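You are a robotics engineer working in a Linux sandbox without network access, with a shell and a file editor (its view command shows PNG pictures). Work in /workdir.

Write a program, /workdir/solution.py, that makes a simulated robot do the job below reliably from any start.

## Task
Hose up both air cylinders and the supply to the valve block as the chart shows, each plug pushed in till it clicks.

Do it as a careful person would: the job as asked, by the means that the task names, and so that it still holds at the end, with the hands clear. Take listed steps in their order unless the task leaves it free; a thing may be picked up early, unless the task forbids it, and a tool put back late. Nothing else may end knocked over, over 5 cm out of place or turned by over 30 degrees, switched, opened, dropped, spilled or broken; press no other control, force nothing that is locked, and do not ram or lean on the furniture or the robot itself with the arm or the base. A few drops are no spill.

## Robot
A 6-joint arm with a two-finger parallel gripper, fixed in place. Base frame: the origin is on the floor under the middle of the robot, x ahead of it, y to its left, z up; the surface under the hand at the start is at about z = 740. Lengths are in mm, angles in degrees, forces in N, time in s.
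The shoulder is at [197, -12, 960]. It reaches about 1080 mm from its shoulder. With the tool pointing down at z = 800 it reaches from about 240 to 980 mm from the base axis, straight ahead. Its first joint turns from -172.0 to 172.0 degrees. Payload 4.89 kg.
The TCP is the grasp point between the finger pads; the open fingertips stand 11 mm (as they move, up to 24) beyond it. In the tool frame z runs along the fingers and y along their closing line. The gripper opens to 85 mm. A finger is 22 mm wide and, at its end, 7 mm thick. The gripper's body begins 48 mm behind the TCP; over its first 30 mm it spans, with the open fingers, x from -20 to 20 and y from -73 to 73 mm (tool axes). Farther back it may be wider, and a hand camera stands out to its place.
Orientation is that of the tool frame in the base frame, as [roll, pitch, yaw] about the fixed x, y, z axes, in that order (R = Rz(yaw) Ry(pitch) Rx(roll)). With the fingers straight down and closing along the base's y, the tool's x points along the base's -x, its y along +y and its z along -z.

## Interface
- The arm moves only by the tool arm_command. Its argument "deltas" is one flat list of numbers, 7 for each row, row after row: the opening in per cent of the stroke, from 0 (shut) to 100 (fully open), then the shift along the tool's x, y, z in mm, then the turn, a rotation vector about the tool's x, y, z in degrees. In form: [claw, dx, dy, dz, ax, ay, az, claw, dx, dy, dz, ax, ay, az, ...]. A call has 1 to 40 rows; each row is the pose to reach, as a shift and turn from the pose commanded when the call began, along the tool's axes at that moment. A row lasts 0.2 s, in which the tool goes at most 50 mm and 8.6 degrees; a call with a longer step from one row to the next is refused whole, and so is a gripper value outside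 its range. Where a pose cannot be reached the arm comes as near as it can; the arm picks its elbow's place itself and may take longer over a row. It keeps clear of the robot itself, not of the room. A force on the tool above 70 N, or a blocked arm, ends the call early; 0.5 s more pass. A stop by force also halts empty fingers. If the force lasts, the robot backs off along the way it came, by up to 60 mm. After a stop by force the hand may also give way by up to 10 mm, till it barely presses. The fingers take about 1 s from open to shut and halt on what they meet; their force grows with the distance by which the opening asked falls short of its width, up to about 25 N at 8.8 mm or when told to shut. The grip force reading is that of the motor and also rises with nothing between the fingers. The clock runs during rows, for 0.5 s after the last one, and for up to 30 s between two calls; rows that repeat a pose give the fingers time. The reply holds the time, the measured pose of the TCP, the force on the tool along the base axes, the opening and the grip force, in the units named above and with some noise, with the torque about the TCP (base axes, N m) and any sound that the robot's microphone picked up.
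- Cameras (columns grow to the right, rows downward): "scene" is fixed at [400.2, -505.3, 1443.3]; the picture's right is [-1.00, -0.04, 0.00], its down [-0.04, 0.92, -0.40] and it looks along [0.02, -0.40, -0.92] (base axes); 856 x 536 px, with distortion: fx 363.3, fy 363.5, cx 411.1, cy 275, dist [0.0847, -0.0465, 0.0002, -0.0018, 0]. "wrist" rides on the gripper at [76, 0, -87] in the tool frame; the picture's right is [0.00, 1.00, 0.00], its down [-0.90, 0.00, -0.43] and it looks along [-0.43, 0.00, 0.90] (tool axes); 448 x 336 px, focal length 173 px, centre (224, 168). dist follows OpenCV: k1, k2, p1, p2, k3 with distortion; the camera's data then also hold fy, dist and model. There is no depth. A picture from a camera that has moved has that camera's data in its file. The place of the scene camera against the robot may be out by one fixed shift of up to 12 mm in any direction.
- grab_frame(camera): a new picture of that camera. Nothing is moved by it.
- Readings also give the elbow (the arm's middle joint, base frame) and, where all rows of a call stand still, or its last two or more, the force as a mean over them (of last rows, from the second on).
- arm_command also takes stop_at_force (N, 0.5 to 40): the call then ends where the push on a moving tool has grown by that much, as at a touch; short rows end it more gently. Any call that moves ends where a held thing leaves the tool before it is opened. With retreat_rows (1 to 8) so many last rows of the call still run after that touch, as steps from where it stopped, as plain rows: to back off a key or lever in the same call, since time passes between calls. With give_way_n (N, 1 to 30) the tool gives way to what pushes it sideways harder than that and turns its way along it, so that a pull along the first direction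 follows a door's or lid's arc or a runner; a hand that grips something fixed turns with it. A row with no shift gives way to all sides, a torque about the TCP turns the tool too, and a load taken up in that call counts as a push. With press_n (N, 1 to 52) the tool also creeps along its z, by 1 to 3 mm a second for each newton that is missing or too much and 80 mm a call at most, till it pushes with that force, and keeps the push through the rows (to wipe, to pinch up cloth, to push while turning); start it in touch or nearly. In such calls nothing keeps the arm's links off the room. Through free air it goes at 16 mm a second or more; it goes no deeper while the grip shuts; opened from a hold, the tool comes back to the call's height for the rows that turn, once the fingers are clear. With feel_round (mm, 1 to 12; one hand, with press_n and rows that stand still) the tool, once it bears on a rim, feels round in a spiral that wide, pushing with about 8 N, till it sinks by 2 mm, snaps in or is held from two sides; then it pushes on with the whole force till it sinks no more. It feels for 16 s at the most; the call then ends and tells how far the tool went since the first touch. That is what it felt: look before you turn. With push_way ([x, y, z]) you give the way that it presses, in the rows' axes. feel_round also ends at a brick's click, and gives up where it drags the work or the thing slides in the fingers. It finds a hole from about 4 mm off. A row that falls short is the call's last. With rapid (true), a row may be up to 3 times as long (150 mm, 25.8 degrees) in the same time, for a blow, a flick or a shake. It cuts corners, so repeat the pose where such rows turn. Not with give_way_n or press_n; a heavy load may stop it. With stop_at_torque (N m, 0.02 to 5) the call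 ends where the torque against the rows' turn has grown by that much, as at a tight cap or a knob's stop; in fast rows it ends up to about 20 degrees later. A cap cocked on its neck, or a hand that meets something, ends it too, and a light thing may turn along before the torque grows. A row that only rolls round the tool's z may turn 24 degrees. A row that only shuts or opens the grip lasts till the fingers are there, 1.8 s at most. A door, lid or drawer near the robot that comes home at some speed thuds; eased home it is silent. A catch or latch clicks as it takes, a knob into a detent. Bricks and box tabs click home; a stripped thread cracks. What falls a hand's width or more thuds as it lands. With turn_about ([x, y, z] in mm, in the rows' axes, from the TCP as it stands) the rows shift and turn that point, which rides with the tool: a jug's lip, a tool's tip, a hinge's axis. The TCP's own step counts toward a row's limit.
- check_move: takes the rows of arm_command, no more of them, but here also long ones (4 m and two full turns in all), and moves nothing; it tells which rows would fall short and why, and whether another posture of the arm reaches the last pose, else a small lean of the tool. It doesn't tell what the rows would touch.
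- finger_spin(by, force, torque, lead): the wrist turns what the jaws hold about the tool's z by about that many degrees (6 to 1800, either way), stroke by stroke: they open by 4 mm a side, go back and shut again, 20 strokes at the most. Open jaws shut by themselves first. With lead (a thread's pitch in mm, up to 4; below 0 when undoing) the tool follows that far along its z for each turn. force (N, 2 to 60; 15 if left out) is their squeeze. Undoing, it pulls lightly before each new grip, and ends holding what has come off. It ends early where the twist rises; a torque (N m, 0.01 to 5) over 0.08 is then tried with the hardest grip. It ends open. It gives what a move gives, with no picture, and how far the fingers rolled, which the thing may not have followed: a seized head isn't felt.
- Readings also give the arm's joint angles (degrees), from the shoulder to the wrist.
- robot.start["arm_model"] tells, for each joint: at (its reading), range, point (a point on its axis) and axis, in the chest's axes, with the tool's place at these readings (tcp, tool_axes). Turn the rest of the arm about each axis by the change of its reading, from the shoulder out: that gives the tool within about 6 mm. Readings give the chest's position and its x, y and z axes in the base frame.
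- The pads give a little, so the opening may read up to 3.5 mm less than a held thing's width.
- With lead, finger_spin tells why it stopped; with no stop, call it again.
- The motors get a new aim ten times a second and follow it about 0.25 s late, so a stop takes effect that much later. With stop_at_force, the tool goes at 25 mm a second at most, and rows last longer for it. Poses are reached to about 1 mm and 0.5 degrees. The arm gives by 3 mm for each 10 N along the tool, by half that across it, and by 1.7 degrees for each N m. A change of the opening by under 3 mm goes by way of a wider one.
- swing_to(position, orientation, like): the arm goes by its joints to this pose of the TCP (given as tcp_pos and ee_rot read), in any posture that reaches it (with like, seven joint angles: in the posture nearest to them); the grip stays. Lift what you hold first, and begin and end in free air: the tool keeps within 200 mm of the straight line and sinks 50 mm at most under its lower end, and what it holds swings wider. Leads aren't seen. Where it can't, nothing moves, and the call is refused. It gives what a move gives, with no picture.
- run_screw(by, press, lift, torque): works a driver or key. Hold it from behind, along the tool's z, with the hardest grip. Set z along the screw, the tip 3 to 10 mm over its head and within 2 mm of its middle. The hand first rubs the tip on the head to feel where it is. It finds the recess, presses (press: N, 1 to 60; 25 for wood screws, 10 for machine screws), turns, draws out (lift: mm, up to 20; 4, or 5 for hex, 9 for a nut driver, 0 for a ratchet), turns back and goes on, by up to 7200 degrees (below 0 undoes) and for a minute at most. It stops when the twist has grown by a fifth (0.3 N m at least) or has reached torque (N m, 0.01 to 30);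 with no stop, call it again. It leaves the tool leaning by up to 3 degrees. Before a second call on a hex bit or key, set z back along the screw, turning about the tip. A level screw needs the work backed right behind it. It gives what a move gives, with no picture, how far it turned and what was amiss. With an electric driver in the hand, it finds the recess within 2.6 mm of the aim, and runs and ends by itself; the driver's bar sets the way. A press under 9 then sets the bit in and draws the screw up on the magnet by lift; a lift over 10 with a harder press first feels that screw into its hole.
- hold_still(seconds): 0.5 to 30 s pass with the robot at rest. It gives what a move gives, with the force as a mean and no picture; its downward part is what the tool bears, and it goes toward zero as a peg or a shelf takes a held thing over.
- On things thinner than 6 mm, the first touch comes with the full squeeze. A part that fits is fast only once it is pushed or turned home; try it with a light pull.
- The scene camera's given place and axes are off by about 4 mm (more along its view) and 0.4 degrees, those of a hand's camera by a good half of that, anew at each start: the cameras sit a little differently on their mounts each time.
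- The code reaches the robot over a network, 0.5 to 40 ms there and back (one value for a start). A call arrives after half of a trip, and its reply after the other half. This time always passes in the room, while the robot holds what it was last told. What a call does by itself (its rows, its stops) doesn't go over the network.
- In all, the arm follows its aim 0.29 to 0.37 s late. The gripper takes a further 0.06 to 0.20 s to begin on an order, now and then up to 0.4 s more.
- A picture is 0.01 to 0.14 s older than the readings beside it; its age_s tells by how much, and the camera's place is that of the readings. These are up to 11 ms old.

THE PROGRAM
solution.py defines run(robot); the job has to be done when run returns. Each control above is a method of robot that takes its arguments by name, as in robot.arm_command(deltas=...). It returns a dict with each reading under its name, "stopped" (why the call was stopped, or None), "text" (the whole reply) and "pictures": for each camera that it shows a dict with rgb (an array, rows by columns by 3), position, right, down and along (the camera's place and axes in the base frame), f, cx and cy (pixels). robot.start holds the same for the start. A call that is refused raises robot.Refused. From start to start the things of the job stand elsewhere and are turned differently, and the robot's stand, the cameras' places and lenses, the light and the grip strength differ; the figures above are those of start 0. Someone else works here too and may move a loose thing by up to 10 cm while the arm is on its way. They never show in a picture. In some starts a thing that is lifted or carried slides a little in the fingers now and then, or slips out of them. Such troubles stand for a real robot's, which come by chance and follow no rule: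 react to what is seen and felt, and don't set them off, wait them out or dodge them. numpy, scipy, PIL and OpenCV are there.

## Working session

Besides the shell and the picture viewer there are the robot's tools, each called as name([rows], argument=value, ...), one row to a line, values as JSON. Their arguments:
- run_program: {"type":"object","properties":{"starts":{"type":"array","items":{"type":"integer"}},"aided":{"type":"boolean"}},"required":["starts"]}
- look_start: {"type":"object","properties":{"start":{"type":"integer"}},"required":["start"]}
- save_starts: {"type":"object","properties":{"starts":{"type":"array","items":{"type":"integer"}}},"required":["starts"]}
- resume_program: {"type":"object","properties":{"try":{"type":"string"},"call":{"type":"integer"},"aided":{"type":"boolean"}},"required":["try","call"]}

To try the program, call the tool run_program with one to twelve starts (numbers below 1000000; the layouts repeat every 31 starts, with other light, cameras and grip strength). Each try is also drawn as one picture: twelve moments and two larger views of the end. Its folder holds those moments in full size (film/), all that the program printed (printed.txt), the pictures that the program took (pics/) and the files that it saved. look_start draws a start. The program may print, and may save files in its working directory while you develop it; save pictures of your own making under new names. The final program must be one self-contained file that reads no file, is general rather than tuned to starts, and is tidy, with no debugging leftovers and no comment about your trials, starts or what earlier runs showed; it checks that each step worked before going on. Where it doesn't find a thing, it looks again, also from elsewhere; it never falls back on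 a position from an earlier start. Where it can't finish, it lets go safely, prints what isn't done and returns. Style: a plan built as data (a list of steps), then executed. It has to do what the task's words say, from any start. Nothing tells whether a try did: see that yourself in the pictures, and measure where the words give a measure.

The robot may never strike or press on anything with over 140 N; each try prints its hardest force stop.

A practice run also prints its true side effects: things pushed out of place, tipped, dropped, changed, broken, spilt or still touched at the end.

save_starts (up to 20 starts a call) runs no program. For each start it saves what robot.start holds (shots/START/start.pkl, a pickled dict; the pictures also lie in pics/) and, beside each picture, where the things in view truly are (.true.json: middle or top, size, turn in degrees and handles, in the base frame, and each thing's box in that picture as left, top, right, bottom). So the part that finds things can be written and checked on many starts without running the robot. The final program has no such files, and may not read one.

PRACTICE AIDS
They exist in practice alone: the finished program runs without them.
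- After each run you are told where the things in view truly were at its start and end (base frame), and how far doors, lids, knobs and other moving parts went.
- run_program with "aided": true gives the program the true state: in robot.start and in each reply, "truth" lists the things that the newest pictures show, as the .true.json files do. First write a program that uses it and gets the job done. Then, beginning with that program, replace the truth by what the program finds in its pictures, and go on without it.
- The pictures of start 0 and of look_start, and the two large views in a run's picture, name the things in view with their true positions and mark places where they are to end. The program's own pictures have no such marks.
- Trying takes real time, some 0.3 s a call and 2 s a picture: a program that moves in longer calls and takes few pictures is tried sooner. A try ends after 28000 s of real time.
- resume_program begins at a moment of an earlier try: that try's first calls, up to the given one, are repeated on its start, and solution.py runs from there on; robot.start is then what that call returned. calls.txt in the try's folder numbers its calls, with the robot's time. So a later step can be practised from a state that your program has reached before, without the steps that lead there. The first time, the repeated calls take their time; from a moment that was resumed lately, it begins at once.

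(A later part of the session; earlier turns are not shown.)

run_program(starts=[10,0,3,15,19,23])

```text
start 10: the program ran to its end; ended at 680 s after 486 calls; force stops 0; side effects: none; picture: runs/010_start10/film.png
truly, at the start (base frame, mm): red air hose middle [507.0, -353.0, 743.0]; red hose plug middle [820.0, -392.0, 747.0], turned -5.0 degrees; red hose plug middle [194.0, -314.0, 747.0], turned -5.0 degrees; yellow air hose middle [464.0, -520.0, 744.0]; yellow hose plug middle [694.0, -524.0, 747.0], turned -1.0 degrees; yellow hose plug middle [235.0, -511.0, 747.0], turned 2.0 degrees; yellow air hose middle [293.0, -438.0, 744.0]; yellow hose plug middle [523.0, -447.0, 747.0], turned 4.0 degrees; yellow hose plug middle [64.0, -430.0, 747.0], turned 1.0 degrees; blue air hose middle [638.0, -482.0, 744.0]; blue hose plug middle [797.0, -461.0, 747.0], turned 11.0 degrees; blue hose plug middle [479.0, -488.0, 747.0], turned -5.0 degrees; blue air hose middle [161.0, -483.0, 744.0]; blue hose plug middle [320.0, -496.0, 747.0], turned -6.0 degrees; blue hose plug middle [1.0, -469.0, 747.0], turned -4.0 degrees; hose chart middle [380.0, -776.0, 873.0], turned 180.0 degrees
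truly, at the end (base frame, mm): red air hose middle [489.0, -379.0, 743.0]; red hose plug middle [803.0, -387.0, 748.0], turned -87.0 degrees; red hose plug middle [186.0, -321.0, 748.0], turned -109.0 degrees; yellow air hose middle [464.0, -520.0, 744.0]; yellow hose plug middle [694.0, -524.0, 747.0], turned -1.0 degrees; yellow hose plug middle [235.0, -511.0, 747.0], turned 2.0 degrees; yellow air hose middle [293.0, -438.0, 744.0]; yellow hose plug middle [523.0, -447.0, 747.0], turned 4.0 degrees; yellow hose plug middle [64.0, -430.0, 747.0], turned 1.0 degrees; blue air hose middle [505.0, -479.0, 779.0]; blue hose plug middle [468.0, -567.0, 787.0], turned 13.0 degrees; blue hose plug middle [542.0, -567.0, 787.0], turned 170.0 degrees; blue air hose middle [161.0, -483.0, 744.0]; blue hose plug middle [320.0, -496.0, 747.0], turned -6.0 degrees; blue hose plug middle [1.0, -469.0, 747.0], turned -4.0 degrees
Could not plug in the first end of the blue hose from valve A2 to cylinder A2: something is in the fingers' way.
Not done: plug in the first end of the blue hose from valve A2 to cylinder A2; plug in the second end of the blue hose from valve A2 to cylinder A2; plug in the first end of the yellow hose from valve B1 to cylinder B1; plug in the second end of the yellow hose from valve B1 to cylinder B1; plug in the first end of the yellow hose from valve B2 to cylinder B2; plug in the second end of the yellow hose from valve B2 to cylinder B2; plug in the first end of the red hose from valve P to supply P; plug in the second end of the red hose from valve P to supply P; take the hand away
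wall 674 cpu 107 pics 175 ["something is in the fingers'", 'the plug lay awkwardly', "something is in the fingers'", "something is in the fingers'", "something is in the fingers'", "something is in the fingers'", "something is in the fingers'", "something is in the fingers'", "something is in the fingers'", "something is in the fingers'", "something is in the fingers'", "something is in the fingers'"]

start 0: the program ran to its end; ended at 1025 s after 686 calls; force stops 0; side effects: ca yellow2 hose a on the floor; ca yellow2 hose b on the floor; picture: runs/010_start0/film.png
truly, at the start (base frame, mm): red air hose middle [568.0, -346.0, 743.0]; red hose plug middle [883.0, -350.0, 747.0], turned 1.0 degrees; red hose plug middle [253.0, -342.0, 747.0], turned 1.0 degrees; yellow air hose middle [605.0, -377.0, 744.0]; yellow hose plug middle [834.0, -387.0, 747.0], turned 0.0 degrees; yellow hose plug middle [375.0, -366.0, 747.0], turned 0.0 degrees; yellow air hose middle [492.0, -470.0, 744.0]; yellow hose plug middle [717.0, -438.0, 747.0], turned 4.0 degrees; yellow hose plug middle [284.0, -559.0, 747.0], turned 43.0 degrees; blue air hose middle [699.0, -534.0, 744.0]; blue hose plug middle [859.0, -518.0, 747.0], turned 5.0 degrees; blue hose plug middle [540.0, -549.0, 747.0], turned 5.0 degrees; blue air hose middle [230.0, -596.0, 798.0]; blue hose plug middle [336.0, -688.0, 760.0], turned -22.0 degrees; blue hose plug middle [117.0, -501.0, 752.0], turned -76.0 degrees
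truly, at the end (base frame, mm): red air hose middle [570.0, -356.0, 743.0]; red hose plug middle [885.0, -350.0, 748.0], turned 27.0 degrees; red hose plug middle [259.0, -395.0, 748.0], turned 51.0 degrees; yellow air hose middle [636.0, -455.0, 766.0]; yellow hose plug middle [738.0, -568.0, 787.0], turned -113.0 degrees; yellow hose plug middle [534.0, -568.0, 787.0], turned -179.0 degrees; yellow air hose middle [312.0, -255.0, 4.0]; blue air hose middle [395.0, -479.0, 779.0]; blue hose plug middle [432.0, -567.0, 787.0], turned -6.0 degrees; blue hose plug middle [358.0, -568.0, 787.0], turned -135.0 degrees; blue air hose middle [603.0, -479.0, 785.0]; blue hose plug middle [568.0, -567.0, 787.0], turned 5.0 degrees; blue hose plug middle [642.0, -568.0, 787.0], turned -1.0 degrees
Could not plug in the first end of the yellow hose from valve B2 to cylinder B2: no plug of that hose is clearly in sight.
Not done: plug in the first end of the yellow hose from valve B2 to cylinder B2; plug in the second end of the yellow hose from valve B2 to cylinder B2; plug in the first end of the red hose from valve P to supply P; plug in the second end of the red hose from valve P to supply P; take the hand away
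wall 1124 cpu 141 pics 234 ['no plug of that hose is clea', 'no plug of that hose is clea', 'no plug of that hose is clea', 'the hose is caught', 'the plug lay awkwardly', 'the plug lay awkwardly', 'the plug did not go in', 'no plug of that hose is clea', 'no plug of that hose is clea', 'no plug of that hose is clea', 'no plug of that hose is clea', 'no plug of that hose is clea', 'no plug of that hose is clea', 'no plug of that hose is clea', 'no plug of that hose is clea', 'no plug of that hose is clea']

start 3: the program ran to its end; ended at 898 s after 584 calls; force stops 0; side effects: none; picture: runs/010_start3/film.png
truly, at the start (base frame, mm): red air hose middle [632.0, -405.0, 743.0]; red hose plug middle [946.0, -426.0, 747.0], turned -2.0 degrees; red hose plug middle [317.0, -383.0, 747.0], turned -2.0 degrees; yellow air hose middle [569.0, -482.0, 747.0]; yellow hose plug middle [794.0, -440.0, 748.0], turned 98.0 degrees; yellow hose plug middle [356.0, -564.0, 748.0], turned -63.0 degrees; yellow air hose middle [450.0, -460.0, 746.0]; yellow hose plug middle [673.0, -438.0, 748.0], turned 85.0 degrees; yellow hose plug middle [250.0, -560.0, 748.0], turned -54.0 degrees; blue air hose middle [661.0, -509.0, 745.0]; blue hose plug middle [820.0, -494.0, 749.0], turned 104.0 degrees; blue hose plug middle [501.0, -521.0, 749.0], turned -96.0 degrees; blue air hose middle [308.0, -499.0, 744.0]; blue hose plug middle [466.0, -526.0, 748.0], turned 39.0 degrees; blue hose plug middle [149.0, -487.0, 747.0], turned -4.0 degrees
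truly, at the end (base frame, mm): red air hose middle [632.0, -406.0, 743.0]; red hose plug middle [946.0, -426.0, 747.0], turned -2.0 degrees; red hose plug middle [318.0, -383.0, 748.0], turned 46.0 degrees; yellow air hose middle [686.0, -456.0, 768.0]; yellow hose plug middle [788.0, -568.0, 787.0], turned 0.0 degrees; yellow hose plug middle [584.0, -568.0, 787.0], turned 0.0 degrees; yellow air hose middle [514.0, -352.0, 741.0]; yellow hose plug middle [514.0, -209.0, 595.0], turned -154.0 degrees; yellow hose plug middle [516.0, -568.0, 787.0], turned 0.0 degrees; blue air hose middle [656.0, -479.0, 786.0]; blue hose plug middle [618.0, -568.0, 787.0], turned 2.0 degrees; blue hose plug middle [692.0, -568.0, 787.0], turned 1.0 degrees; blue air hose middle [445.0, -479.0, 779.0]; blue hose plug middle [408.0, -567.0, 787.0], turned -6.0 degrees; blue hose plug middle [482.0, -567.0, 787.0], turned 133.0 degrees
Could not plug in the second end of the yellow hose from valve B2 to cylinder B2: no plug of that hose is clearly in sight.
Not done: plug in the second end of the yellow hose from valve B2 to cylinder B2; plug in the first end of the red hose from valve P to supply P; plug in the second end of the red hose from valve P to supply P; take the hand away
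wall 1018 cpu 128 pics 207 ['the plug lay awkwardly', 'the plug lay awkwardly', 'no plug of that hose is clea', 'no plug of that hose is clea', 'no plug of that hose is clea', 'no plug of that hose is clea', 'no plug of that hose is clea', 'no plug of that hose is clea', 'no plug of that hose is clea', 'no plug of that hose is clea', 'no plug of that hose is clea', 'no plug of that hose is clea']

start 15: the program ran to its end; ended at 942 s after 627 calls; force stops 0; side effects: none; picture: runs/010_start15/film.png
truly, at the start (base frame, mm): red air hose middle [700.0, -287.0, 743.0]; red hose plug middle [1014.0, -268.0, 747.0], turned 6.0 degrees; red hose plug middle [385.0, -306.0, 747.0], turned 5.0 degrees; yellow air hose middle [575.0, -458.0, 745.0]; yellow hose plug middle [804.0, -462.0, 747.0], turned 5.0 degrees; yellow hose plug middle [350.0, -420.0, 748.0], turned 164.0 degrees; yellow air hose middle [603.0, -356.0, 744.0]; yellow hose plug middle [833.0, -367.0, 747.0], turned 3.0 degrees; yellow hose plug middle [374.0, -344.0, 747.0], turned 0.0 degrees; blue air hose middle [860.0, -473.0, 744.0]; blue hose plug middle [1018.0, -446.0, 747.0], turned 5.0 degrees; blue hose plug middle [702.0, -501.0, 747.0], turned 11.0 degrees; blue air hose middle [323.0, -464.0, 744.0]; blue hose plug middle [468.0, -397.0, 747.0], turned 25.0 degrees; blue hose plug middle [171.0, -513.0, 747.0], turned 11.0 degrees
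truly, at the end (base frame, mm): red air hose middle [700.0, -293.0, 743.0]; red hose plug middle [1014.0, -268.0, 748.0], turned -28.0 degrees; red hose plug middle [386.0, -306.0, 748.0], turned 60.0 degrees; yellow air hose middle [602.0, -416.0, 744.0]; yellow hose plug middle [831.0, -430.0, 747.0], turned 5.0 degrees; yellow hose plug middle [375.0, -380.0, 747.0], turned 34.0 degrees; yellow air hose middle [835.0, -302.0, 741.0]; yellow hose plug middle [838.0, -518.0, 787.0], turned 178.0 degrees; blue air hose middle [497.0, -429.0, 779.0]; blue hose plug middle [458.0, -517.0, 787.0], turned -77.0 degrees; blue hose plug middle [532.0, -518.0, 787.0], turned 0.0 degrees; blue air hose middle [707.0, -430.0, 779.0]; blue hose plug middle [742.0, -518.0, 787.0], turned 130.0 degrees; blue hose plug middle [668.0, -518.0, 787.0], turned 91.0 degrees
Could not plug in the second end of the yellow hose from valve B1 to cylinder B1: no plug of that hose is clearly in sight.
Not done: plug in the second end of the yellow hose from valve B1 to cylinder B1; plug in the first end of the yellow hose from valve B2 to cylinder B2; plug in the second end of the yellow hose from valve B2 to cylinder B2; plug in the first end of the red hose from valve P to supply P; plug in the second end of the red hose from valve P to supply P; take the hand away
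wall 994 cpu 165 pics 247 ['no place to take hold of the', 'no place to take hold of the', 'no place to take hold of the', 'no place to take hold of the', 'no place to take hold of the', 'no place to take hold of the', 'the plug lay awkwardly', 'the plug lay awkwardly', 'the plug lay awkwardly', 'no plug of that hose is clea', 'no plug of that hose is clea', 'no plug of that hose is clea', 'no plug of that hose is clea', 'no plug of that hose is clea', 'no plug of that hose is clea', 'no plug of that hose is clea', 'no plug of that hose is clea', 'no plug of that hose is clea', 'no plug of that hose is clea']

start 19: the program ran to its end; ended at 738 s after 482 calls; force stops 0; side effects: none; picture: runs/010_start19/film.png
truly, at the start (base frame, mm): red air hose middle [680.0, -421.0, 743.0]; red hose plug middle [990.0, -371.0, 747.0], turned 7.0 degrees; red hose plug middle [374.0, -491.0, 747.0], turned 27.0 degrees; yellow air hose middle [664.0, -375.0, 744.0]; yellow hose plug middle [892.0, -355.0, 747.0], turned 3.0 degrees; yellow hose plug middle [438.0, -419.0, 747.0], turned 16.0 degrees; yellow air hose middle [444.0, -366.0, 746.0]; yellow hose plug middle [668.0, -409.0, 748.0], turned 163.0 degrees; yellow hose plug middle [217.0, -375.0, 747.0], turned 18.0 degrees; blue air hose middle [712.0, -447.0, 747.0]; blue hose plug middle [862.0, -501.0, 747.0], turned -27.0 degrees; blue hose plug middle [556.0, -410.0, 748.0], turned 171.0 degrees; blue air hose middle [433.0, -440.0, 747.0]; blue hose plug middle [586.0, -484.0, 748.0], turned 160.0 degrees; blue hose plug middle [275.0, -414.0, 747.0], turned -2.0 degrees
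truly, at the end (base frame, mm): red air hose middle [680.0, -422.0, 744.0]; red hose plug middle [990.0, -371.0, 748.0], turned -59.0 degrees; red hose plug middle [373.0, -491.0, 748.0], turned 54.0 degrees; yellow air hose middle [663.0, -375.0, 744.0]; yellow hose plug middle [892.0, -355.0, 747.0], turned 3.0 degrees; yellow hose plug middle [438.0, -419.0, 748.0], turned 69.0 degrees; yellow air hose middle [786.0, -302.0, 741.0]; yellow hose plug middle [788.0, -518.0, 787.0], turned 28.0 degrees; blue air hose middle [445.0, -430.0, 779.0]; blue hose plug middle [482.0, -518.0, 787.0], turned -5.0 degrees; blue hose plug middle [408.0, -518.0, 787.0], turned 71.0 degrees; blue air hose middle [657.0, -430.0, 779.0]; blue hose plug middle [692.0, -518.0, 787.0], turned -171.0 degrees; blue hose plug middle [618.0, -518.0, 787.0], turned 29.0 degrees; hose chart middle [591.0, -789.0, 873.0], turned -170.0 degrees
Could not plug in the second end of the yellow hose from valve B1 to cylinder B1: no plug of that hose is clearly in sight.
Not done: plug in the second end of the yellow hose from valve B1 to cylinder B1; plug in the first end of the yellow hose from valve B2 to cylinder B2; plug in the second end of the yellow hose from valve B2 to cylinder B2; plug in the first end of the red hose from valve P to supply P; plug in the second end of the red hose from valve P to supply P; take the hand away
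wall 849 cpu 122 pics 181 ['the plug lay awkwardly', 'the plug lay awkwardly', 'no plug of that hose is clea', 'no plug of that hose is clea', 'no plug of that hose is clea', 'no plug of that hose is clea', 'no plug of that hose is clea', 'no plug of that hose is clea', 'no plug of that hose is clea', 'no plug of that hose is clea', 'no plug of that hose is clea', 'no plug of that hose is clea']

start 23: the program ran to its end; ended at 1024 s after 687 calls; force stops 0; side effects: none; picture: runs/010_start23/film.png
truly, at the start (base frame, mm): red air hose middle [466.0, -280.0, 743.0]; red hose plug middle [781.0, -284.0, 747.0], turned 1.0 degrees; red hose plug middle [151.0, -275.0, 747.0], turned 1.0 degrees; yellow air hose middle [657.0, -334.0, 744.0]; yellow hose plug middle [887.0, -344.0, 747.0], turned 1.0 degrees; yellow hose plug middle [427.0, -324.0, 747.0], turned 0.0 degrees; yellow air hose middle [348.0, -466.0, 749.0]; yellow hose plug middle [478.0, -645.0, 748.0], turned 26.0 degrees; yellow hose plug middle [154.0, -357.0, 747.0], turned -108.0 degrees; blue air hose middle [726.0, -373.0, 744.0]; blue hose plug middle [886.0, -383.0, 747.0], turned -4.0 degrees; blue hose plug middle [567.0, -356.0, 747.0], turned -11.0 degrees; blue air hose middle [436.0, -471.0, 744.0]; blue hose plug middle [596.0, -472.0, 747.0], turned -2.0 degrees; blue hose plug middle [276.0, -471.0, 747.0], turned -3.0 degrees
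truly, at the end (base frame, mm): red air hose middle [894.0, -267.0, 679.0]; red hose plug middle [910.0, -518.0, 787.0], turned -1.0 degrees; yellow air hose middle [687.0, -405.0, 764.0]; yellow hose plug middle [788.0, -517.0, 787.0], turned -112.0 degrees; yellow hose plug middle [584.0, -518.0, 786.0], turned 169.0 degrees; yellow air hose middle [415.0, -404.0, 767.0]; yellow hose plug middle [312.0, -518.0, 787.0], turned -1.0 degrees; yellow hose plug middle [516.0, -518.0, 787.0], turned 0.0 degrees; blue air hose middle [657.0, -430.0, 778.0]; blue hose plug middle [618.0, -518.0, 787.0], turned -124.0 degrees; blue hose plug middle [692.0, -518.0, 786.0], turned 119.0 degrees; blue air hose middle [445.0, -429.0, 779.0]; blue hose plug middle [408.0, -517.0, 787.0], turned -11.0 degrees; blue hose plug middle [482.0, -517.0, 787.0], turned 111.0 degrees; hose chart middle [533.0, -762.0, 873.0], turned -176.0 degrees
Could not plug in the second end of the red hose from valve P to supply P: no plug of that hose is clearly in sight.
Not done: plug in the second end of the red hose from valve P to supply P; take the hand away
wall 1122 cpu 123 pics 236 ['the plug lay awkwardly', "something is in the fingers'", 'no plug of that hose is clea', 'no plug of that hose is clea', 'no plug of that hose is clea', 'no plug of that hose is clea', 'no plug of that hose is clea', 'no plug of that hose is clea', 'no plug of that hose is clea', 'no plug of that hose is clea', 'no plug of that hose is clea', 'no plug of that hose is clea']
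```

```bash
cd /workdir && ls . src dev runs && wc -l src/*.py dev/*.py && cat src/a_geom.py src/d_arm.py
```

```text
.:
build.py
dev
lib.py
montage.py
pics
runs
shots
show.py
solution.py
src
src_old
start0
v

dev:
base0.py
dbg.py
load.py
m1.py
pv.py
rails.pkl
stat_.py
sv.py
t1.py
t2.py
t3.py
t4.py
t5.py
t6.py
x2.py
x3.py

runs:
002_start1
004_start10
005_start10
006_start0
006_start1
006_start11
006_start13
006_start2
006_start3
006_start4
006_start5
006_start6
006_start7
006_start8
006_start9
007_start10
008_start0
008_start1
008_start15
008_start18
008_start19
008_start23
008_start25
008_start3
008_start30
009_start10
010_start0
010_start10
010_start15
010_start19
010_start23
010_start3

src:
a_geom.py
b_rail.py
c_hoses.py
d_arm.py
e_grip.py
f_task.py
  176 src/a_geom.py
   95 src/b_rail.py
  242 src/c_hoses.py
  142 src/d_arm.py
  240 src/e_grip.py
  319 src/f_task.py
   37 dev/base0.py
   64 dev/dbg.py
   67 dev/load.py
   31 dev/m1.py
    3 dev/pv.py
   13 dev/stat_.py
    5 dev/sv.py
   14 dev/t1.py
    9 dev/t2.py
    8 dev/t3.py
   20 dev/t4.py
   21 dev/t5.py
    5 dev/t6.py
   23 dev/x2.py
   11 dev/x3.py
 1545 total
"""Hose up two air cylinders and the supply to a valve block, guided by the wrist camera.

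Lengths are in mm, angles in degrees, forces in N. Once the rail with the valve block is found,
everything is told in the rail's frame: the origin is on the table under the mouth of the block's
middle port, x runs along the rail toward the supply, y out of the ports and z up.
"""
import itertools
from dataclasses import dataclass, field

import cv2
import numpy as np
from scipy import ndimage
from scipy.optimize import least_squares
from scipy.spatial import cKDTree
from scipy.spatial.transform import Rotation

PORT_HEIGHT = 47.0
PORTS = {name: np.array([x, 0.0, PORT_HEIGHT]) for name, x in {
    "supply P": 360, "cylinder B1": 238, "cylinder A1": 142,
    "valve A1": 68, "valve B1": 34, "valve P": 0, "valve B2": -34, "valve A2": -68,
    "cylinder A2": -142, "cylinder B2": -238}.items()}
BORE_RADIUS = 4.7
VALVE_BLOCK = ((-91, -68, 0), (91, -7, 77))
FIXTURES = np.array([                                       # boxes, by two opposite corners
    VALVE_BLOCK,
    ((-90, -72, 77), (90, -40, 92)),                        # its coils
    ((-323, -72, 0), (409, 0, 6)),                          # base plate
    ((127, -60, 0), (253, -7, 71)), ((-253, -60, 0), (-127, -7, 71)),    # cylinders
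    ((253, -45, 27), (300, -22, 52)), ((-300, -45, 27), (-253, -22, 52)),  # their rods
    ((338, -57, 0), (382, -7, 77)), ((346, -52, 77), (374, -24, 92)),     # supply
], float)
TABLE_Z = 740.0         # nominal, in the base frame; the true height comes from the rail's fit

HOSE_LENGTH = {"blue": 270.0, "yellow": 410.0, "red": 580.0}    # between the plugs
COLOURS = tuple(HOSE_LENGTH)
HOSE_RADIUS = 3.25
PLUG_RADIUS = 7.5
PLUG_HALF = 25.0        # from a plug's middle to its tip, and to where the hose begins
SEATED = 11.0           # how far a latched plug's middle stands out of the port

ALONG, OUT, UP = np.eye(3)
FAR = 1e4


# ------------------------------------------------------------------ geometry

def unit(v):
    v = np.asarray(v, float)
    return v / np.maximum(np.linalg.norm(v, axis=-1, keepdims=True), 1e-9)


def turn(axis, degrees):
    return Rotation.from_rotvec(unit(axis) * degrees, degrees=True).as_matrix()


def wrap(degrees):
    return (degrees + 180.0) % 360.0 - 180.0


def heading(v):
    return float(np.degrees(np.arctan2(v[1], v[0])))


def bearing(yaw, rise=0.0):
    """The unit vector with this heading and this angle over the level."""
    yaw, rise = np.broadcast_arrays(np.radians(yaw), np.radians(rise))
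    return np.stack([np.cos(yaw) * np.cos(rise), np.sin(yaw) * np.cos(rise), np.sin(rise)], -1)


def fixture_distance(points):
    """How far each point is from the nearest part of the rail."""
    points = np.asarray(points, float)[..., None, :]
    outside = np.maximum(np.maximum(FIXTURES[:, 0] - points, points - FIXTURES[:, 1]), 0)
    return np.linalg.norm(outside, axis=-1).min(-1)


def sample(image, pixels):
    """Bilinear lookup of an image at an array of (column, row) places."""
    flat = np.ascontiguousarray(pixels, np.float32).reshape(-1, 2)
    count = len(flat)
    flat = np.concatenate([flat, np.zeros((1024 - count % 1024, 2), np.float32)]).reshape(-1, 1024, 2)
    values = cv2.remap(image, flat, None, cv2.INTER_LINEAR, borderMode=cv2.BORDER_CONSTANT)
    return values.reshape((-1,) + image.shape[2:])[:count].reshape(pixels.shape[:-1] + image.shape[2:])


@dataclass
class Frame:
    """An upright frame, told in the base frame."""
    origin: np.ndarray
    yaw: float

    @property
    def axes(self):
        return turn(UP, self.yaw)

    def local(self, points):
        return (np.asarray(points, float) - self.origin) @ self.axes


BASE = Frame(np.zeros(3), 0.0)


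# ------------------------------------------------------------------ pictures

def gripper_mask(shape, gap):
    """The part of a wrist picture that the gripper may cover at this opening."""
    share = gap / 85.0
    inner, top = 2 + 52 * share, 176 + 12 * share ** 2
    half = [(inner, top), (inner + 28, top), (inner + 58, top + 56), (224, 290 - 10 * share),
            (224, 336), (0, 336), (0, 280), (inner + 12 * share, 280), (inner, top + 34)]
    mask = np.zeros(shape, np.uint8)
    for side in (-1, 1):
        cv2.fillPoly(mask, [np.int32([(224 + side * x, y) for x, y in half])], 1)
    return mask > 0


class View:
    """A wrist picture with the camera's pose and how much each pixel shows of each hose colour."""

    def __init__(self, picture, gap, white=None):
        self.given_place = np.array(picture["position"], float)
        self.given_axes = np.column_stack([picture["right"], picture["down"], picture["along"]])
        self.focal = float(picture["f"])
        self.centre = np.array([picture["cx"], picture["cy"]]) - 0.5
        self.locate(np.zeros(6), BASE)
        rgb = np.asarray(picture["rgb"], np.float32)
        self.clear = np.float32(~gripper_mask(rgb.shape[:2], gap))
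        backdrop = rgb[self.clear > 0]
        self.white = np.median(backdrop, 0) if white is None else white
        rgb = np.float32(rgb / self.white * (self.white[1] / np.median(backdrop[:, 1])))
        r, g, b = cv2.split(rgb)
        light = rgb.max(2) + 0.15
        self.tint = {
            "red": np.clip((r - np.maximum(g, b) - 1.5 * np.maximum(g - b, 0)) / light / 0.48, 0, 1),
            "yellow": np.clip((np.minimum(r, g) - b - 0.7 * np.maximum(r - g, 0)) / light / 0.36, 0, 1),
            "blue": np.clip(((b - r) / light - 0.08) / 0.42, 0, 1),
        }
        self.brass = np.clip((r - b) / light / 0.3, 0, 1)
        self.bright = r

    def locate(self, mount, frame):
        """Tell the camera's pose in `frame`; `mount` is its true shift and turn from the given pose."""
        self.place = frame.local(self.given_place + self.given_axes @ mount[:3])
        self.axes = frame.axes.T @ self.given_axes @ Rotation.from_rotvec(mount[3:], degrees=True).as_matrix()
        return self

    def project(self, points):
        v = (np.asarray(points) - self.place) @ self.axes
        return self.centre + self.focal * v[..., :2] / np.maximum(v[..., 2:], 1e-3)

    def sees(self, points):
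        return sample(self.clear, self.project(points)) > 0.99

    def depth_to(self, boxes, margin):
        """For each pixel, the distance at which its ray meets one of the boxes, grown by `margin`."""
        rows, columns = np.indices(self.clear.shape)
        flat = (np.dstack([columns, rows]) - self.centre) / self.focal
        rays = unit(np.dstack([flat, np.ones_like(rows)]) @ self.axes.T)
        slowness = np.ascontiguousarray(1 / (rays.transpose(2, 0, 1) + 1e-9), np.float32)
        depth = np.full(rows.shape, FAR, np.float32)
        for box in np.asarray(boxes, float):
            a, b = (np.float32(side - self.place)[:, None, None] * slowness for side in box + [[-margin], [margin]])
            enter, leave = np.minimum(a, b).max(0), np.maximum(a, b).min(0)
            np.minimum(depth, enter, out=depth, where=(enter < leave) & (enter > 0))
        return depth

    def witness(self):
        """For each colour, how far each pixel can tell whether that colour is behind it: not where
        the gripper or another hose covers it, nor where the rail has a like colour."""
        nuts = [(port - (10, 7, 10), port + (10, 0, 10)) for port in PORTS.values()]
        alike = {"blue": self.depth_to([VALVE_BLOCK], 3.0) < FAR, "yellow": self.depth_to(nuts, 2.0) < FAR, "red": 0}
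        anything = sum(self.tint.values())
        self.rail_depth = self.depth_to(FIXTURES, -1.0)
        self.trust = {colour: np.float32(self.clear * (1 - alike[colour]) * np.clip(1 - 2.5 * (anything - tint), 0, 1))
                      for colour, tint in self.tint.items()}
        return self


# ------------------------------------------------------------------ the arm

@dataclass
class Pose:
    """The TCP's place, with the fingers down and the camera's side toward `yaw` (not wrapped), then
    rolled about the tool's x and pitched about its y. A positive pitch lowers the camera."""
    place: np.ndarray
    yaw: float
    pitch: float = 0.0
    roll: float = 0.0

    @property
    def axes(self):
        return Rotation.from_euler("ZXY", (self.yaw, self.roll, self.pitch), degrees=True).as_matrix() * (1, -1, -1)

    @property
    def angles(self):
        return np.array([self.yaw, self.pitch, self.roll])

    def local(self, points):
        return (np.asarray(points) - self.place) @ self.axes

    def shifted(self, by):
        return Pose(self.place + by, *self.angles)

    def drawn_back(self, by):
        return self.shifted(-by * self.axes[:, 2])

    def toward(self, other, share):
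        return Pose(self.place + share * (other.place - self.place),
                    *(self.angles + share * (other.angles - self.angles)))


class Arm:
    """Moves the tool through poses given in `frame` and keeps the newest readings."""
    WRIST, FOREARM_END, SIDESTEP, STRETCH = 242.0, 99.7, 133.3, 800.0

    def __init__(self, robot):
        self.robot = robot
        self.reading = robot.start
        self.frame = BASE
        self.claw = 100.0

    @property
    def hub(self):
        start = self.robot.start
        return self.frame.local(np.add(start["arm_model"]["point"][0], start["chest position"]))

    @property
    def pose(self):
        turned = Rotation.from_euler("xyz", self.reading["ee_rot"], degrees=True)
        yaw, roll, pitch = (turned * Rotation.from_euler("x", 180, degrees=True)).as_euler("ZXY", degrees=True)
        joints = self.reading["joint angles"]
        rough = 180.0 + joints[0] - joints[-1]
        return Pose(self.frame.local(self.reading["tcp_pos"]), rough + wrap(yaw - rough) - self.frame.yaw, pitch, roll)

    @property
    def gap(self):
        return self.reading["finger_gap"]

    @property
    def force(self):
        return np.array(self.reading.get("mean force", self.reading["force"]), float) @ self.frame.axes

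    @property
    def clicked(self):
        heard = [line for line in self.reading["text"].splitlines() if line.startswith("heard")]
        return any("snap" in line or "click" in line for line in heard)

    def reaches(self, pose):
        """Whether the arm gets to a pose with its elbow bent and its last joint inside its range."""
        axes = pose.axes
        wrist = pose.place - self.WRIST * axes[:, 2] - self.hub
        radius = np.hypot(*wrist[:2])
        if radius < 280:
            return False
        swing = heading(wrist) - np.degrees(np.arcsin(self.SIDESTEP / radius))
        across = bearing(swing + 90)
        link = unit(np.cross(across, axes[:, 2]))
        forearm_end = wrist + self.FOREARM_END * link - self.SIDESTEP * across
        spin = np.degrees(np.arctan2(link @ axes[:, 1], link @ axes[:, 0]))
        rough = 180.0 + swing - pose.yaw
        return np.linalg.norm(forearm_end) < self.STRETCH and abs(rough + wrap(-spin - rough)) < 168

    def within_reach(self, pose):
        """This pose, leaned outward and drawn in as far as the arm needs."""
        outward = unit((pose.place - self.hub) * (1, 1, 0))
        pitch, roll = -outward @ bearing(pose.yaw), outward @ bearing(pose.yaw + 90)
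        for k in range(120):
            lean = min(2 * k, 30)
            leaned = Pose(pose.place - outward * 3 * k, pose.yaw, pose.pitch + lean * pitch, pose.roll + lean * roll)
            if self.reaches(leaned):
                return leaned
        return pose

    def send(self, rows, **options):
        self.reading = self.robot.arm_command(deltas=[float(v) for row in rows for v in row], **options)
        return not self.reading["stopped"]

    def move(self, *goals, speed=220.0, spin=40.0, rest=0, **options):
        """Go through the poses at this many mm and degrees a second. False if stopped on the way."""
        steps, last = [], self.pose
        for goal in goals:
            time = max(np.linalg.norm(goal.place - last.place) / speed,
                       min(np.abs(goal.angles - last.angles).sum(), 1.3 * np.linalg.norm(goal.angles - last.angles)) / spin)
            count = max(1, int(np.ceil(time / 0.2)))
            steps += [last.toward(goal, k / count) for k in range(1, count + 1)]
            last = goal
        steps += [last] * rest
        start = self.pose
        for first in range(0, len(steps), 40):
            batch = steps[first:first + 40]
            turns = Rotation.from_matrix([start.axes.T @ step.axes for step in batch]).as_rotvec(degrees=True)
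            if not self.send([[self.claw, *start.local(step.place), *by] for step, by in zip(batch, turns)], **options):
                return False
            start = batch[-1]
        return True

    def settle(self, goal, within=0.8, tries=4):
        """Take out what is left of the error after a move through free air."""
        for _ in range(tries):
            now = self.pose
            if np.linalg.norm(now.place - goal.place) < within and np.abs(now.angles - goal.angles).max() < 0.7:
                return
            self.move(now.toward(goal, 0.8), speed=30.0)

    def nudge(self, by, speed=25.0, rest=0, **options):
        """Shift the commanded pose, whatever the tool bears. False if stopped."""
        shift = np.asarray(by, float) @ self.pose.axes
        count = int(np.clip(np.ceil(np.linalg.norm(shift) / speed / 0.2), 1, 40 - rest))
        shares = [k / count for k in range(1, count + 1)] + [1.0] * rest
        return self.send([[self.claw, *(share * shift), 0, 0, 0] for share in shares], **options)

    def aim_fingers(self, gap):
        """Set the opening for the moves that follow."""
        self.claw = float(np.clip(gap / 85.0 * 100.0, 0.0, 100.0))

    def open_to(self, gap):
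        self.aim_fingers(gap)
        self.nudge(np.zeros(3))
```

```bash
cd /workdir && cat src/e_grip.py
```

```text
# ------------------------------------------------------------------ where to take hold

FINGERTIP = 24.0        # beyond the TCP, at the small openings used here
SLEEVE_GRIP = 12.0      # how far behind a plug's middle the pads' middle goes
CARRY_HEIGHT = 110.0    # of the TCP
RAIL_SKIN = np.concatenate([
    np.stack(np.meshgrid(*(np.linspace(a, b, int((b - a) / 7) + 2) for a, b in zip(low, high))), -1).reshape(-1, 3)
    for low, high in [*FIXTURES, *((port - (9, 7, 10), port + (9, 0, 10)) for port in PORTS.values())]])


def room_for_hand(pose, gap, points):
    """The least distance from the gripper and its camera to any of the points."""
    x, y, z = pose.local(points).T
    up, half = FINGERTIP - z, gap / 2
    width = np.interp(up, (20, 21, 38, 45, 60, 80, 105), (half + 7.5, half + 12, half + 12, half + 30, half + 38, 66, 66))
    depth = np.interp(up, (38, 45, 100, 105), (11, 20, 20, 45))
    gripper = np.max([np.abs(x) - depth, np.abs(y) - width, -up], 0)
    camera = np.max([np.abs(x - 66) - 30, np.abs(y) - 45, z + 70], 0)
    return np.minimum(gripper, camera).min(initial=FAR)


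def room_for_fingers(pose, gap, things):
    """The least distance from the fingers, and the space between them, to balls given as (x, y, z, radius)."""
    x, y, z = pose.local(things[:, :3]).T
    return (np.max([np.abs(x) - 11, np.abs(y) - gap / 2 - 7.5, z - FINGERTIP], 0) - things[:, 3]).min(initial=FAR)


@dataclass
class Grip:
    """With a `shove`, the fingers first come down that far to the side of `pose`, stay above the
    neighbouring hose there and push the plug away from it."""
    pose: Pose
    gap: float
    cost: float
    shove: np.ndarray

    @property
    def entry(self):
        return self.pose.shifted(-self.shove).drawn_back(7.5 * self.shove.any())


def grips_at(arm, point, yaws, radius, things, pitches, rolls):
    """The ways to pinch a lying cylinder at this point of its axis, the best first."""
    things = things[np.linalg.norm(things[:, :2] - point[:2], axis=1) < 110]
    rigid = np.concatenate([RAIL_SKIN[np.linalg.norm(RAIL_SKIN - point, axis=1) < 190],
                            things[(things[:, 3] > HOSE_RADIUS) & (things[:, 2] > 40), :3] + PLUG_RADIUS * UP])
    grips = []
    for yaw, pitch, roll in itertools.product(yaws, pitches, rolls):
        axes = Pose(point, yaw, pitch, roll).axes
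        sag = 11 * abs(axes[2, 0]) + (radius + 7.5) * abs(axes[2, 1])
        depths = {min(8.0, (point[2] - floor - sag) / -axes[2, 2]) for floor in (0.7, 2 * HOSE_RADIUS + 1)}
        shoves = (0, -7, 7, -13, 13) if radius == PLUG_RADIUS and not roll else (0,)
        for depth in depths:
            pose = Pose(point - (FINGERTIP - depth) * axes[:, 2], yaw, pitch, roll)
            if (depth + 6 * abs(axes[2, 0]) < 0.16 * radius + 0.7
                    or not arm.reaches(pose) or not arm.reaches(pose.drawn_back(70))):
                continue
            for play, shove in itertools.product((6.0, 4.0, 2.5), shoves):
                grip = Grip(pose.shifted(shove * axes[:, 1]), 2 * (radius + play), 0.0, shove * axes[:, 1])
                fingers = min(room_for_fingers(grip.pose, grip.gap, things), room_for_fingers(grip.entry, grip.gap, things) + 3)
                if fingers > 0:
                    hand = min(room_for_hand(at, grip.gap, rigid) for at in (grip.pose, grip.entry))
                    grip.cost = (abs(pitch) + 4 * abs(roll) + 3 * (6 - play) + 2 * abs(shove) + 8 * max(0, 4 - depth)
                                 + 3 * max(0, 7 - hand) + 8 * max(0, 4 - fingers))
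                    if hand > 2.0:
                        grips.append(grip)
    return sorted(grips, key=lambda grip: grip.cost)


@dataclass
class Hold:
    """A plug in the fingers: its middle in the tool's frame, and the pitch that levels it."""
    colour: str
    middle: np.ndarray
    pitch: float

    @classmethod
    def of(cls, plug, pose):
        back = plug.back @ pose.axes
        return cls(plug.colour, pose.local(plug.middle) * (1, 0, 1), -np.degrees(np.arctan2(back[2], back[0])))

    def pose_for(self, middle, yaw, roll=0.0):
        axes = Pose(middle, yaw, self.pitch, roll).axes
        return Pose(middle - axes @ self.middle, yaw, self.pitch, roll)

    def plug_at(self, pose):
        back = pose.axes @ bearing(0.0, -self.pitch)
        return Plug(self.colour, pose.place + pose.axes @ self.middle, heading(back), np.degrees(np.arcsin(back[2])))


def seated_pose(arm, hold, port):
    """The pose that seats the held plug in a port, rolled about the plug no more than the reach asks; or None."""
    for roll in (0, -10, -20, -28, -35, -42, -48):
        pose = hold.pose_for(PORTS[port] + SEATED * OUT, 90.0, roll)
        if arm.reaches(pose.shifted(-10 * OUT)) and arm.reaches(pose.shifted(60 * OUT + 40 * UP)):
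            return pose if room_for_hand(pose, 26.0, RAIL_SKIN) > 2.0 else None
    return None


def tool_yaw(yaw):
    """The turn of this heading that lies nearest to the ports' own."""
    return 90.0 + wrap(yaw - 90.0)


def grip_for_port(arm, plug, port, things):
    """The best grip on a plug with which the arm can also seat it in the port, or None."""
    if abs(plug.rise) < 25:
        for grip in grips_at(arm, plug.point(SLEEVE_GRIP), [tool_yaw(plug.yaw)], PLUG_RADIUS, things,
                             (0, 10, 20, 28), (0, -6, 6, -12, 12)):
            if seated_pose(arm, Hold.of(plug, grip.pose.shifted(-grip.shove)), port):
                return grip
    return None


def balls(paths=(), plugs=()):
    """Hoses and plugs as rows of (x, y, z, radius)."""
    return np.concatenate([np.zeros((0, 4))] + [np.c_[path, np.full(len(path), HOSE_RADIUS)] for path in paths] + [
        np.c_[plug.point([-21.0, -14, -3, 4, 11, 18]), (4, 4, 8, 7.5, 7.5, 7)] for plug in plugs])


@dataclass
class Scene:
    """What a look over the table showed. `margins` tells for each colour how sure the plugs' pairing is."""
    hoses: list
    plugs: list
    margins: dict

    @property
    def bows(self):
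        return [hose for hose in self.hoses if all(end and end.port for end in hose.ends)]

    def apart_from(self, hose):
        return balls([other.path for other in self.hoses if other is not hose],
                     [plug for plug in self.plugs if plug not in hose.ends])

    def around(self, hose, plug, way_back=0.0):
        """Everything but a plug and the stretch of its hose that lies this far behind it."""
        path = hose.path_from(plug)
        path = path[np.abs(PLUG_HALF + Hose.STEP * np.arange(len(path)) - way_back) > 45]
        return np.concatenate([self.apart_from(hose), balls([path], filter(None, [hose.other(plug)]))])

    def inside_bows(self, points):
        """How deep each point lies inside the bows of the finished hoses, seen from above; below 0 outside."""
        outlines = [np.float32(np.r_[bow.path[:1] * (1, -1, 1), bow.path, bow.path[-1:] * (1, -1, 1)][:, :2]) for bow in self.bows]
        return np.array([max((cv2.pointPolygonTest(outline, (float(x), float(y)), True) for outline in outlines), default=-FAR)
                         for x, y, _ in points])

    def is_threaded(self, hose, plug):
        """Whether the plug lies inside a bow that its hose passes under, so that lifting it would hook the bow."""
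        for bow in self.bows:
            if Scene([bow], [], {}).inside_bows(plug.point([SLEEVE_GRIP]))[0] > 0:
                gaps, nearest = cKDTree(bow.path[:, :2]).query(hose.path[:, :2])
                if (bow.path[nearest, 2] > hose.path[:, 2] - 3)[gaps < 5].any():
                    return True
        return False

    def spot_costs(self, arm, hose, middles, yaws):
        """How ill each of these places would suit for taking up a plug of this hose."""
        others = np.concatenate([self.apart_from(hose)[:, :2], [[FAR, FAR]]])
        body = middles[:, None] + bearing(yaws)[:, None] * np.array([-15.0, 5, 25])[:, None]
        room = cKDTree(others).query(body[..., :2])[0].min(1)
        return (3 * np.maximum(0, 36 - room) + 5 * np.maximum(0, self.inside_bows(middles) + 35)
                + 4 * np.maximum(0, np.abs(middles[:, 1] - 170) - 85)
                + 3 * np.maximum(0, np.linalg.norm((middles - arm.hub)[:, :2], axis=1) - 860)
                + 3 * np.maximum(0, np.abs(middles[:, 0] - 30) - 430)
                + 3 * np.maximum(0, np.abs(wrap(yaws - 90)) - 120))


def resting_curves(colour, port, other_port):
    """The curves in which a hose stays lying when it leaves a port toward the other's side, each up to
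    the middle of its free plug. Tighter ones would spring open."""
    way = np.arange(0, HOSE_LENGTH[colour] + PLUG_HALF + 1, Hose.STEP)
    side = np.sign((PORTS[other_port] - PORTS[port]) @ ALONG)
    start = Plug.seated(colour, port).point(PLUG_HALF) * (1, 1, 0) + PLUG_RADIUS * UP
    curves = []
    for radius, bend in itertools.product((150, 170, 190, 215), (50, 60, 70, 80, 90, 100)):
        steps = Hose.STEP * bearing(90 - side * np.minimum(np.degrees(way / radius), bend))
        curves.append(start + np.cumsum(steps, 0) - steps)
    return np.array([curve for curve in curves if curve[:, 1].max() < 280])


def tail_costs(arm, scene, hose, curves):
    backs = curves[:, -2] - curves[:, -1]
    return scene.spot_costs(arm, hose, curves[:, -1], np.degrees(np.arctan2(backs[:, 1], backs[:, 0])))


def plan_landing(arm, scene, hose, port, other_port):
    """The best curve to lay a hose down in while its first plug goes to the port, and that curve's cost."""
    curves = resting_curves(hose.ends[0].colour, port, other_port)
    costs = tail_costs(arm, scene, hose, curves) + [0.5 * (scene.inside_bows(curve[::2]) > -5).sum() for curve in curves]
    return curves[costs.argmin()], costs.min()


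def plan_shift(arm, scene, hose, plug, port, tried):
    """How to get an awkward plug into the open: a grip on it or on its hose, the width held, and the
    pose to take that to. Places that were tried before count for less."""
    line = np.concatenate([plug.point([0.0, 5, 10, 15, 20]), hose.path_from(plug)])
    anchor = hose.other(plug)
    best_cost, best = FAR, None
    for index in (2, *range(8, len(line) - 14, 3)):
        way_back = index * Hose.STEP
        if best_cost < 0.4 * way_back:
            break
        on_plug = index == 2
        point = plug.point(SLEEVE_GRIP) if on_plug else line[index]
        yaw = heading(line[index + 2] - line[index - 2])
        if scene.is_threaded(hose, plug) and scene.inside_bows([point])[0] > -10:
            continue
        grips = grips_at(arm, point, (tool_yaw(yaw), tool_yaw(yaw + 180)), PLUG_RADIUS if on_plug else HOSE_RADIUS,
                         scene.around(hose, plug, way_back), *(((0, 10, -10, 20), (0, -10, 10, -15, 15, -20, 20))
                                                               if on_plug else ((0, 8, -8), (0, -5, 5, -10, 10))))
        if not grips:
            continue
        if anchor and anchor.port:
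            curves = resting_curves(plug.colour, anchor.port, port)
            at = max(2, curves.shape[1] - 1 - index)
            places, backs = curves[:, at], curves[:, at - 2] - curves[:, at]
            turns = wrap(np.degrees(np.arctan2(backs[:, 1], backs[:, 0])) - yaw)
            costs = 0.5 * tail_costs(arm, scene, hose, curves)
        else:
            ways, lengths, turns = (v.ravel() for v in np.meshgrid(
                np.arange(0, 360, 20.0), (35, 60, 90, 130, 180), (0, -20, 20, -45, 45)))
            shifts = bearing(ways) * lengths[:, None]
            places = point + shifts
            costs = 0.15 * lengths + 0.3 * np.abs(turns) + (0.0 if on_plug else 0.6) * np.maximum(0, -shifts @ bearing(yaw))
        offset = plug.middle - point
        middles = places + np.hypot(*offset[:2]) * bearing(heading(offset) + turns)
        costs += scene.spot_costs(arm, hose, middles, plug.yaw + turns)
        costs += grips[0].cost + 0.4 * way_back + 4 * np.maximum(0, 30 - np.linalg.norm((places - point)[:, :2], axis=1))
        for before in tried:
            costs += 50 * (np.linalg.norm(places - before, axis=1) < 25) + 40 * (np.linalg.norm(point - before) < 12)
        pose = grips[0].pose
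        for k in np.argsort(costs)[:40]:
            goal = Pose(np.r_[places[k, :2], min(pose.place[2], 34.0)], pose.yaw + turns[k], pose.pitch, pose.roll)
            if (costs[k] < best_cost and arm.reaches(goal) and room_for_hand(goal, 30.0, RAIL_SKIN) > 5
                    and scene.inside_bows([places[k]])[0] < -15):
                best_cost, best = costs[k], (grips[0], 2 * (PLUG_RADIUS if on_plug else HOSE_RADIUS), goal, point)
    return best
```

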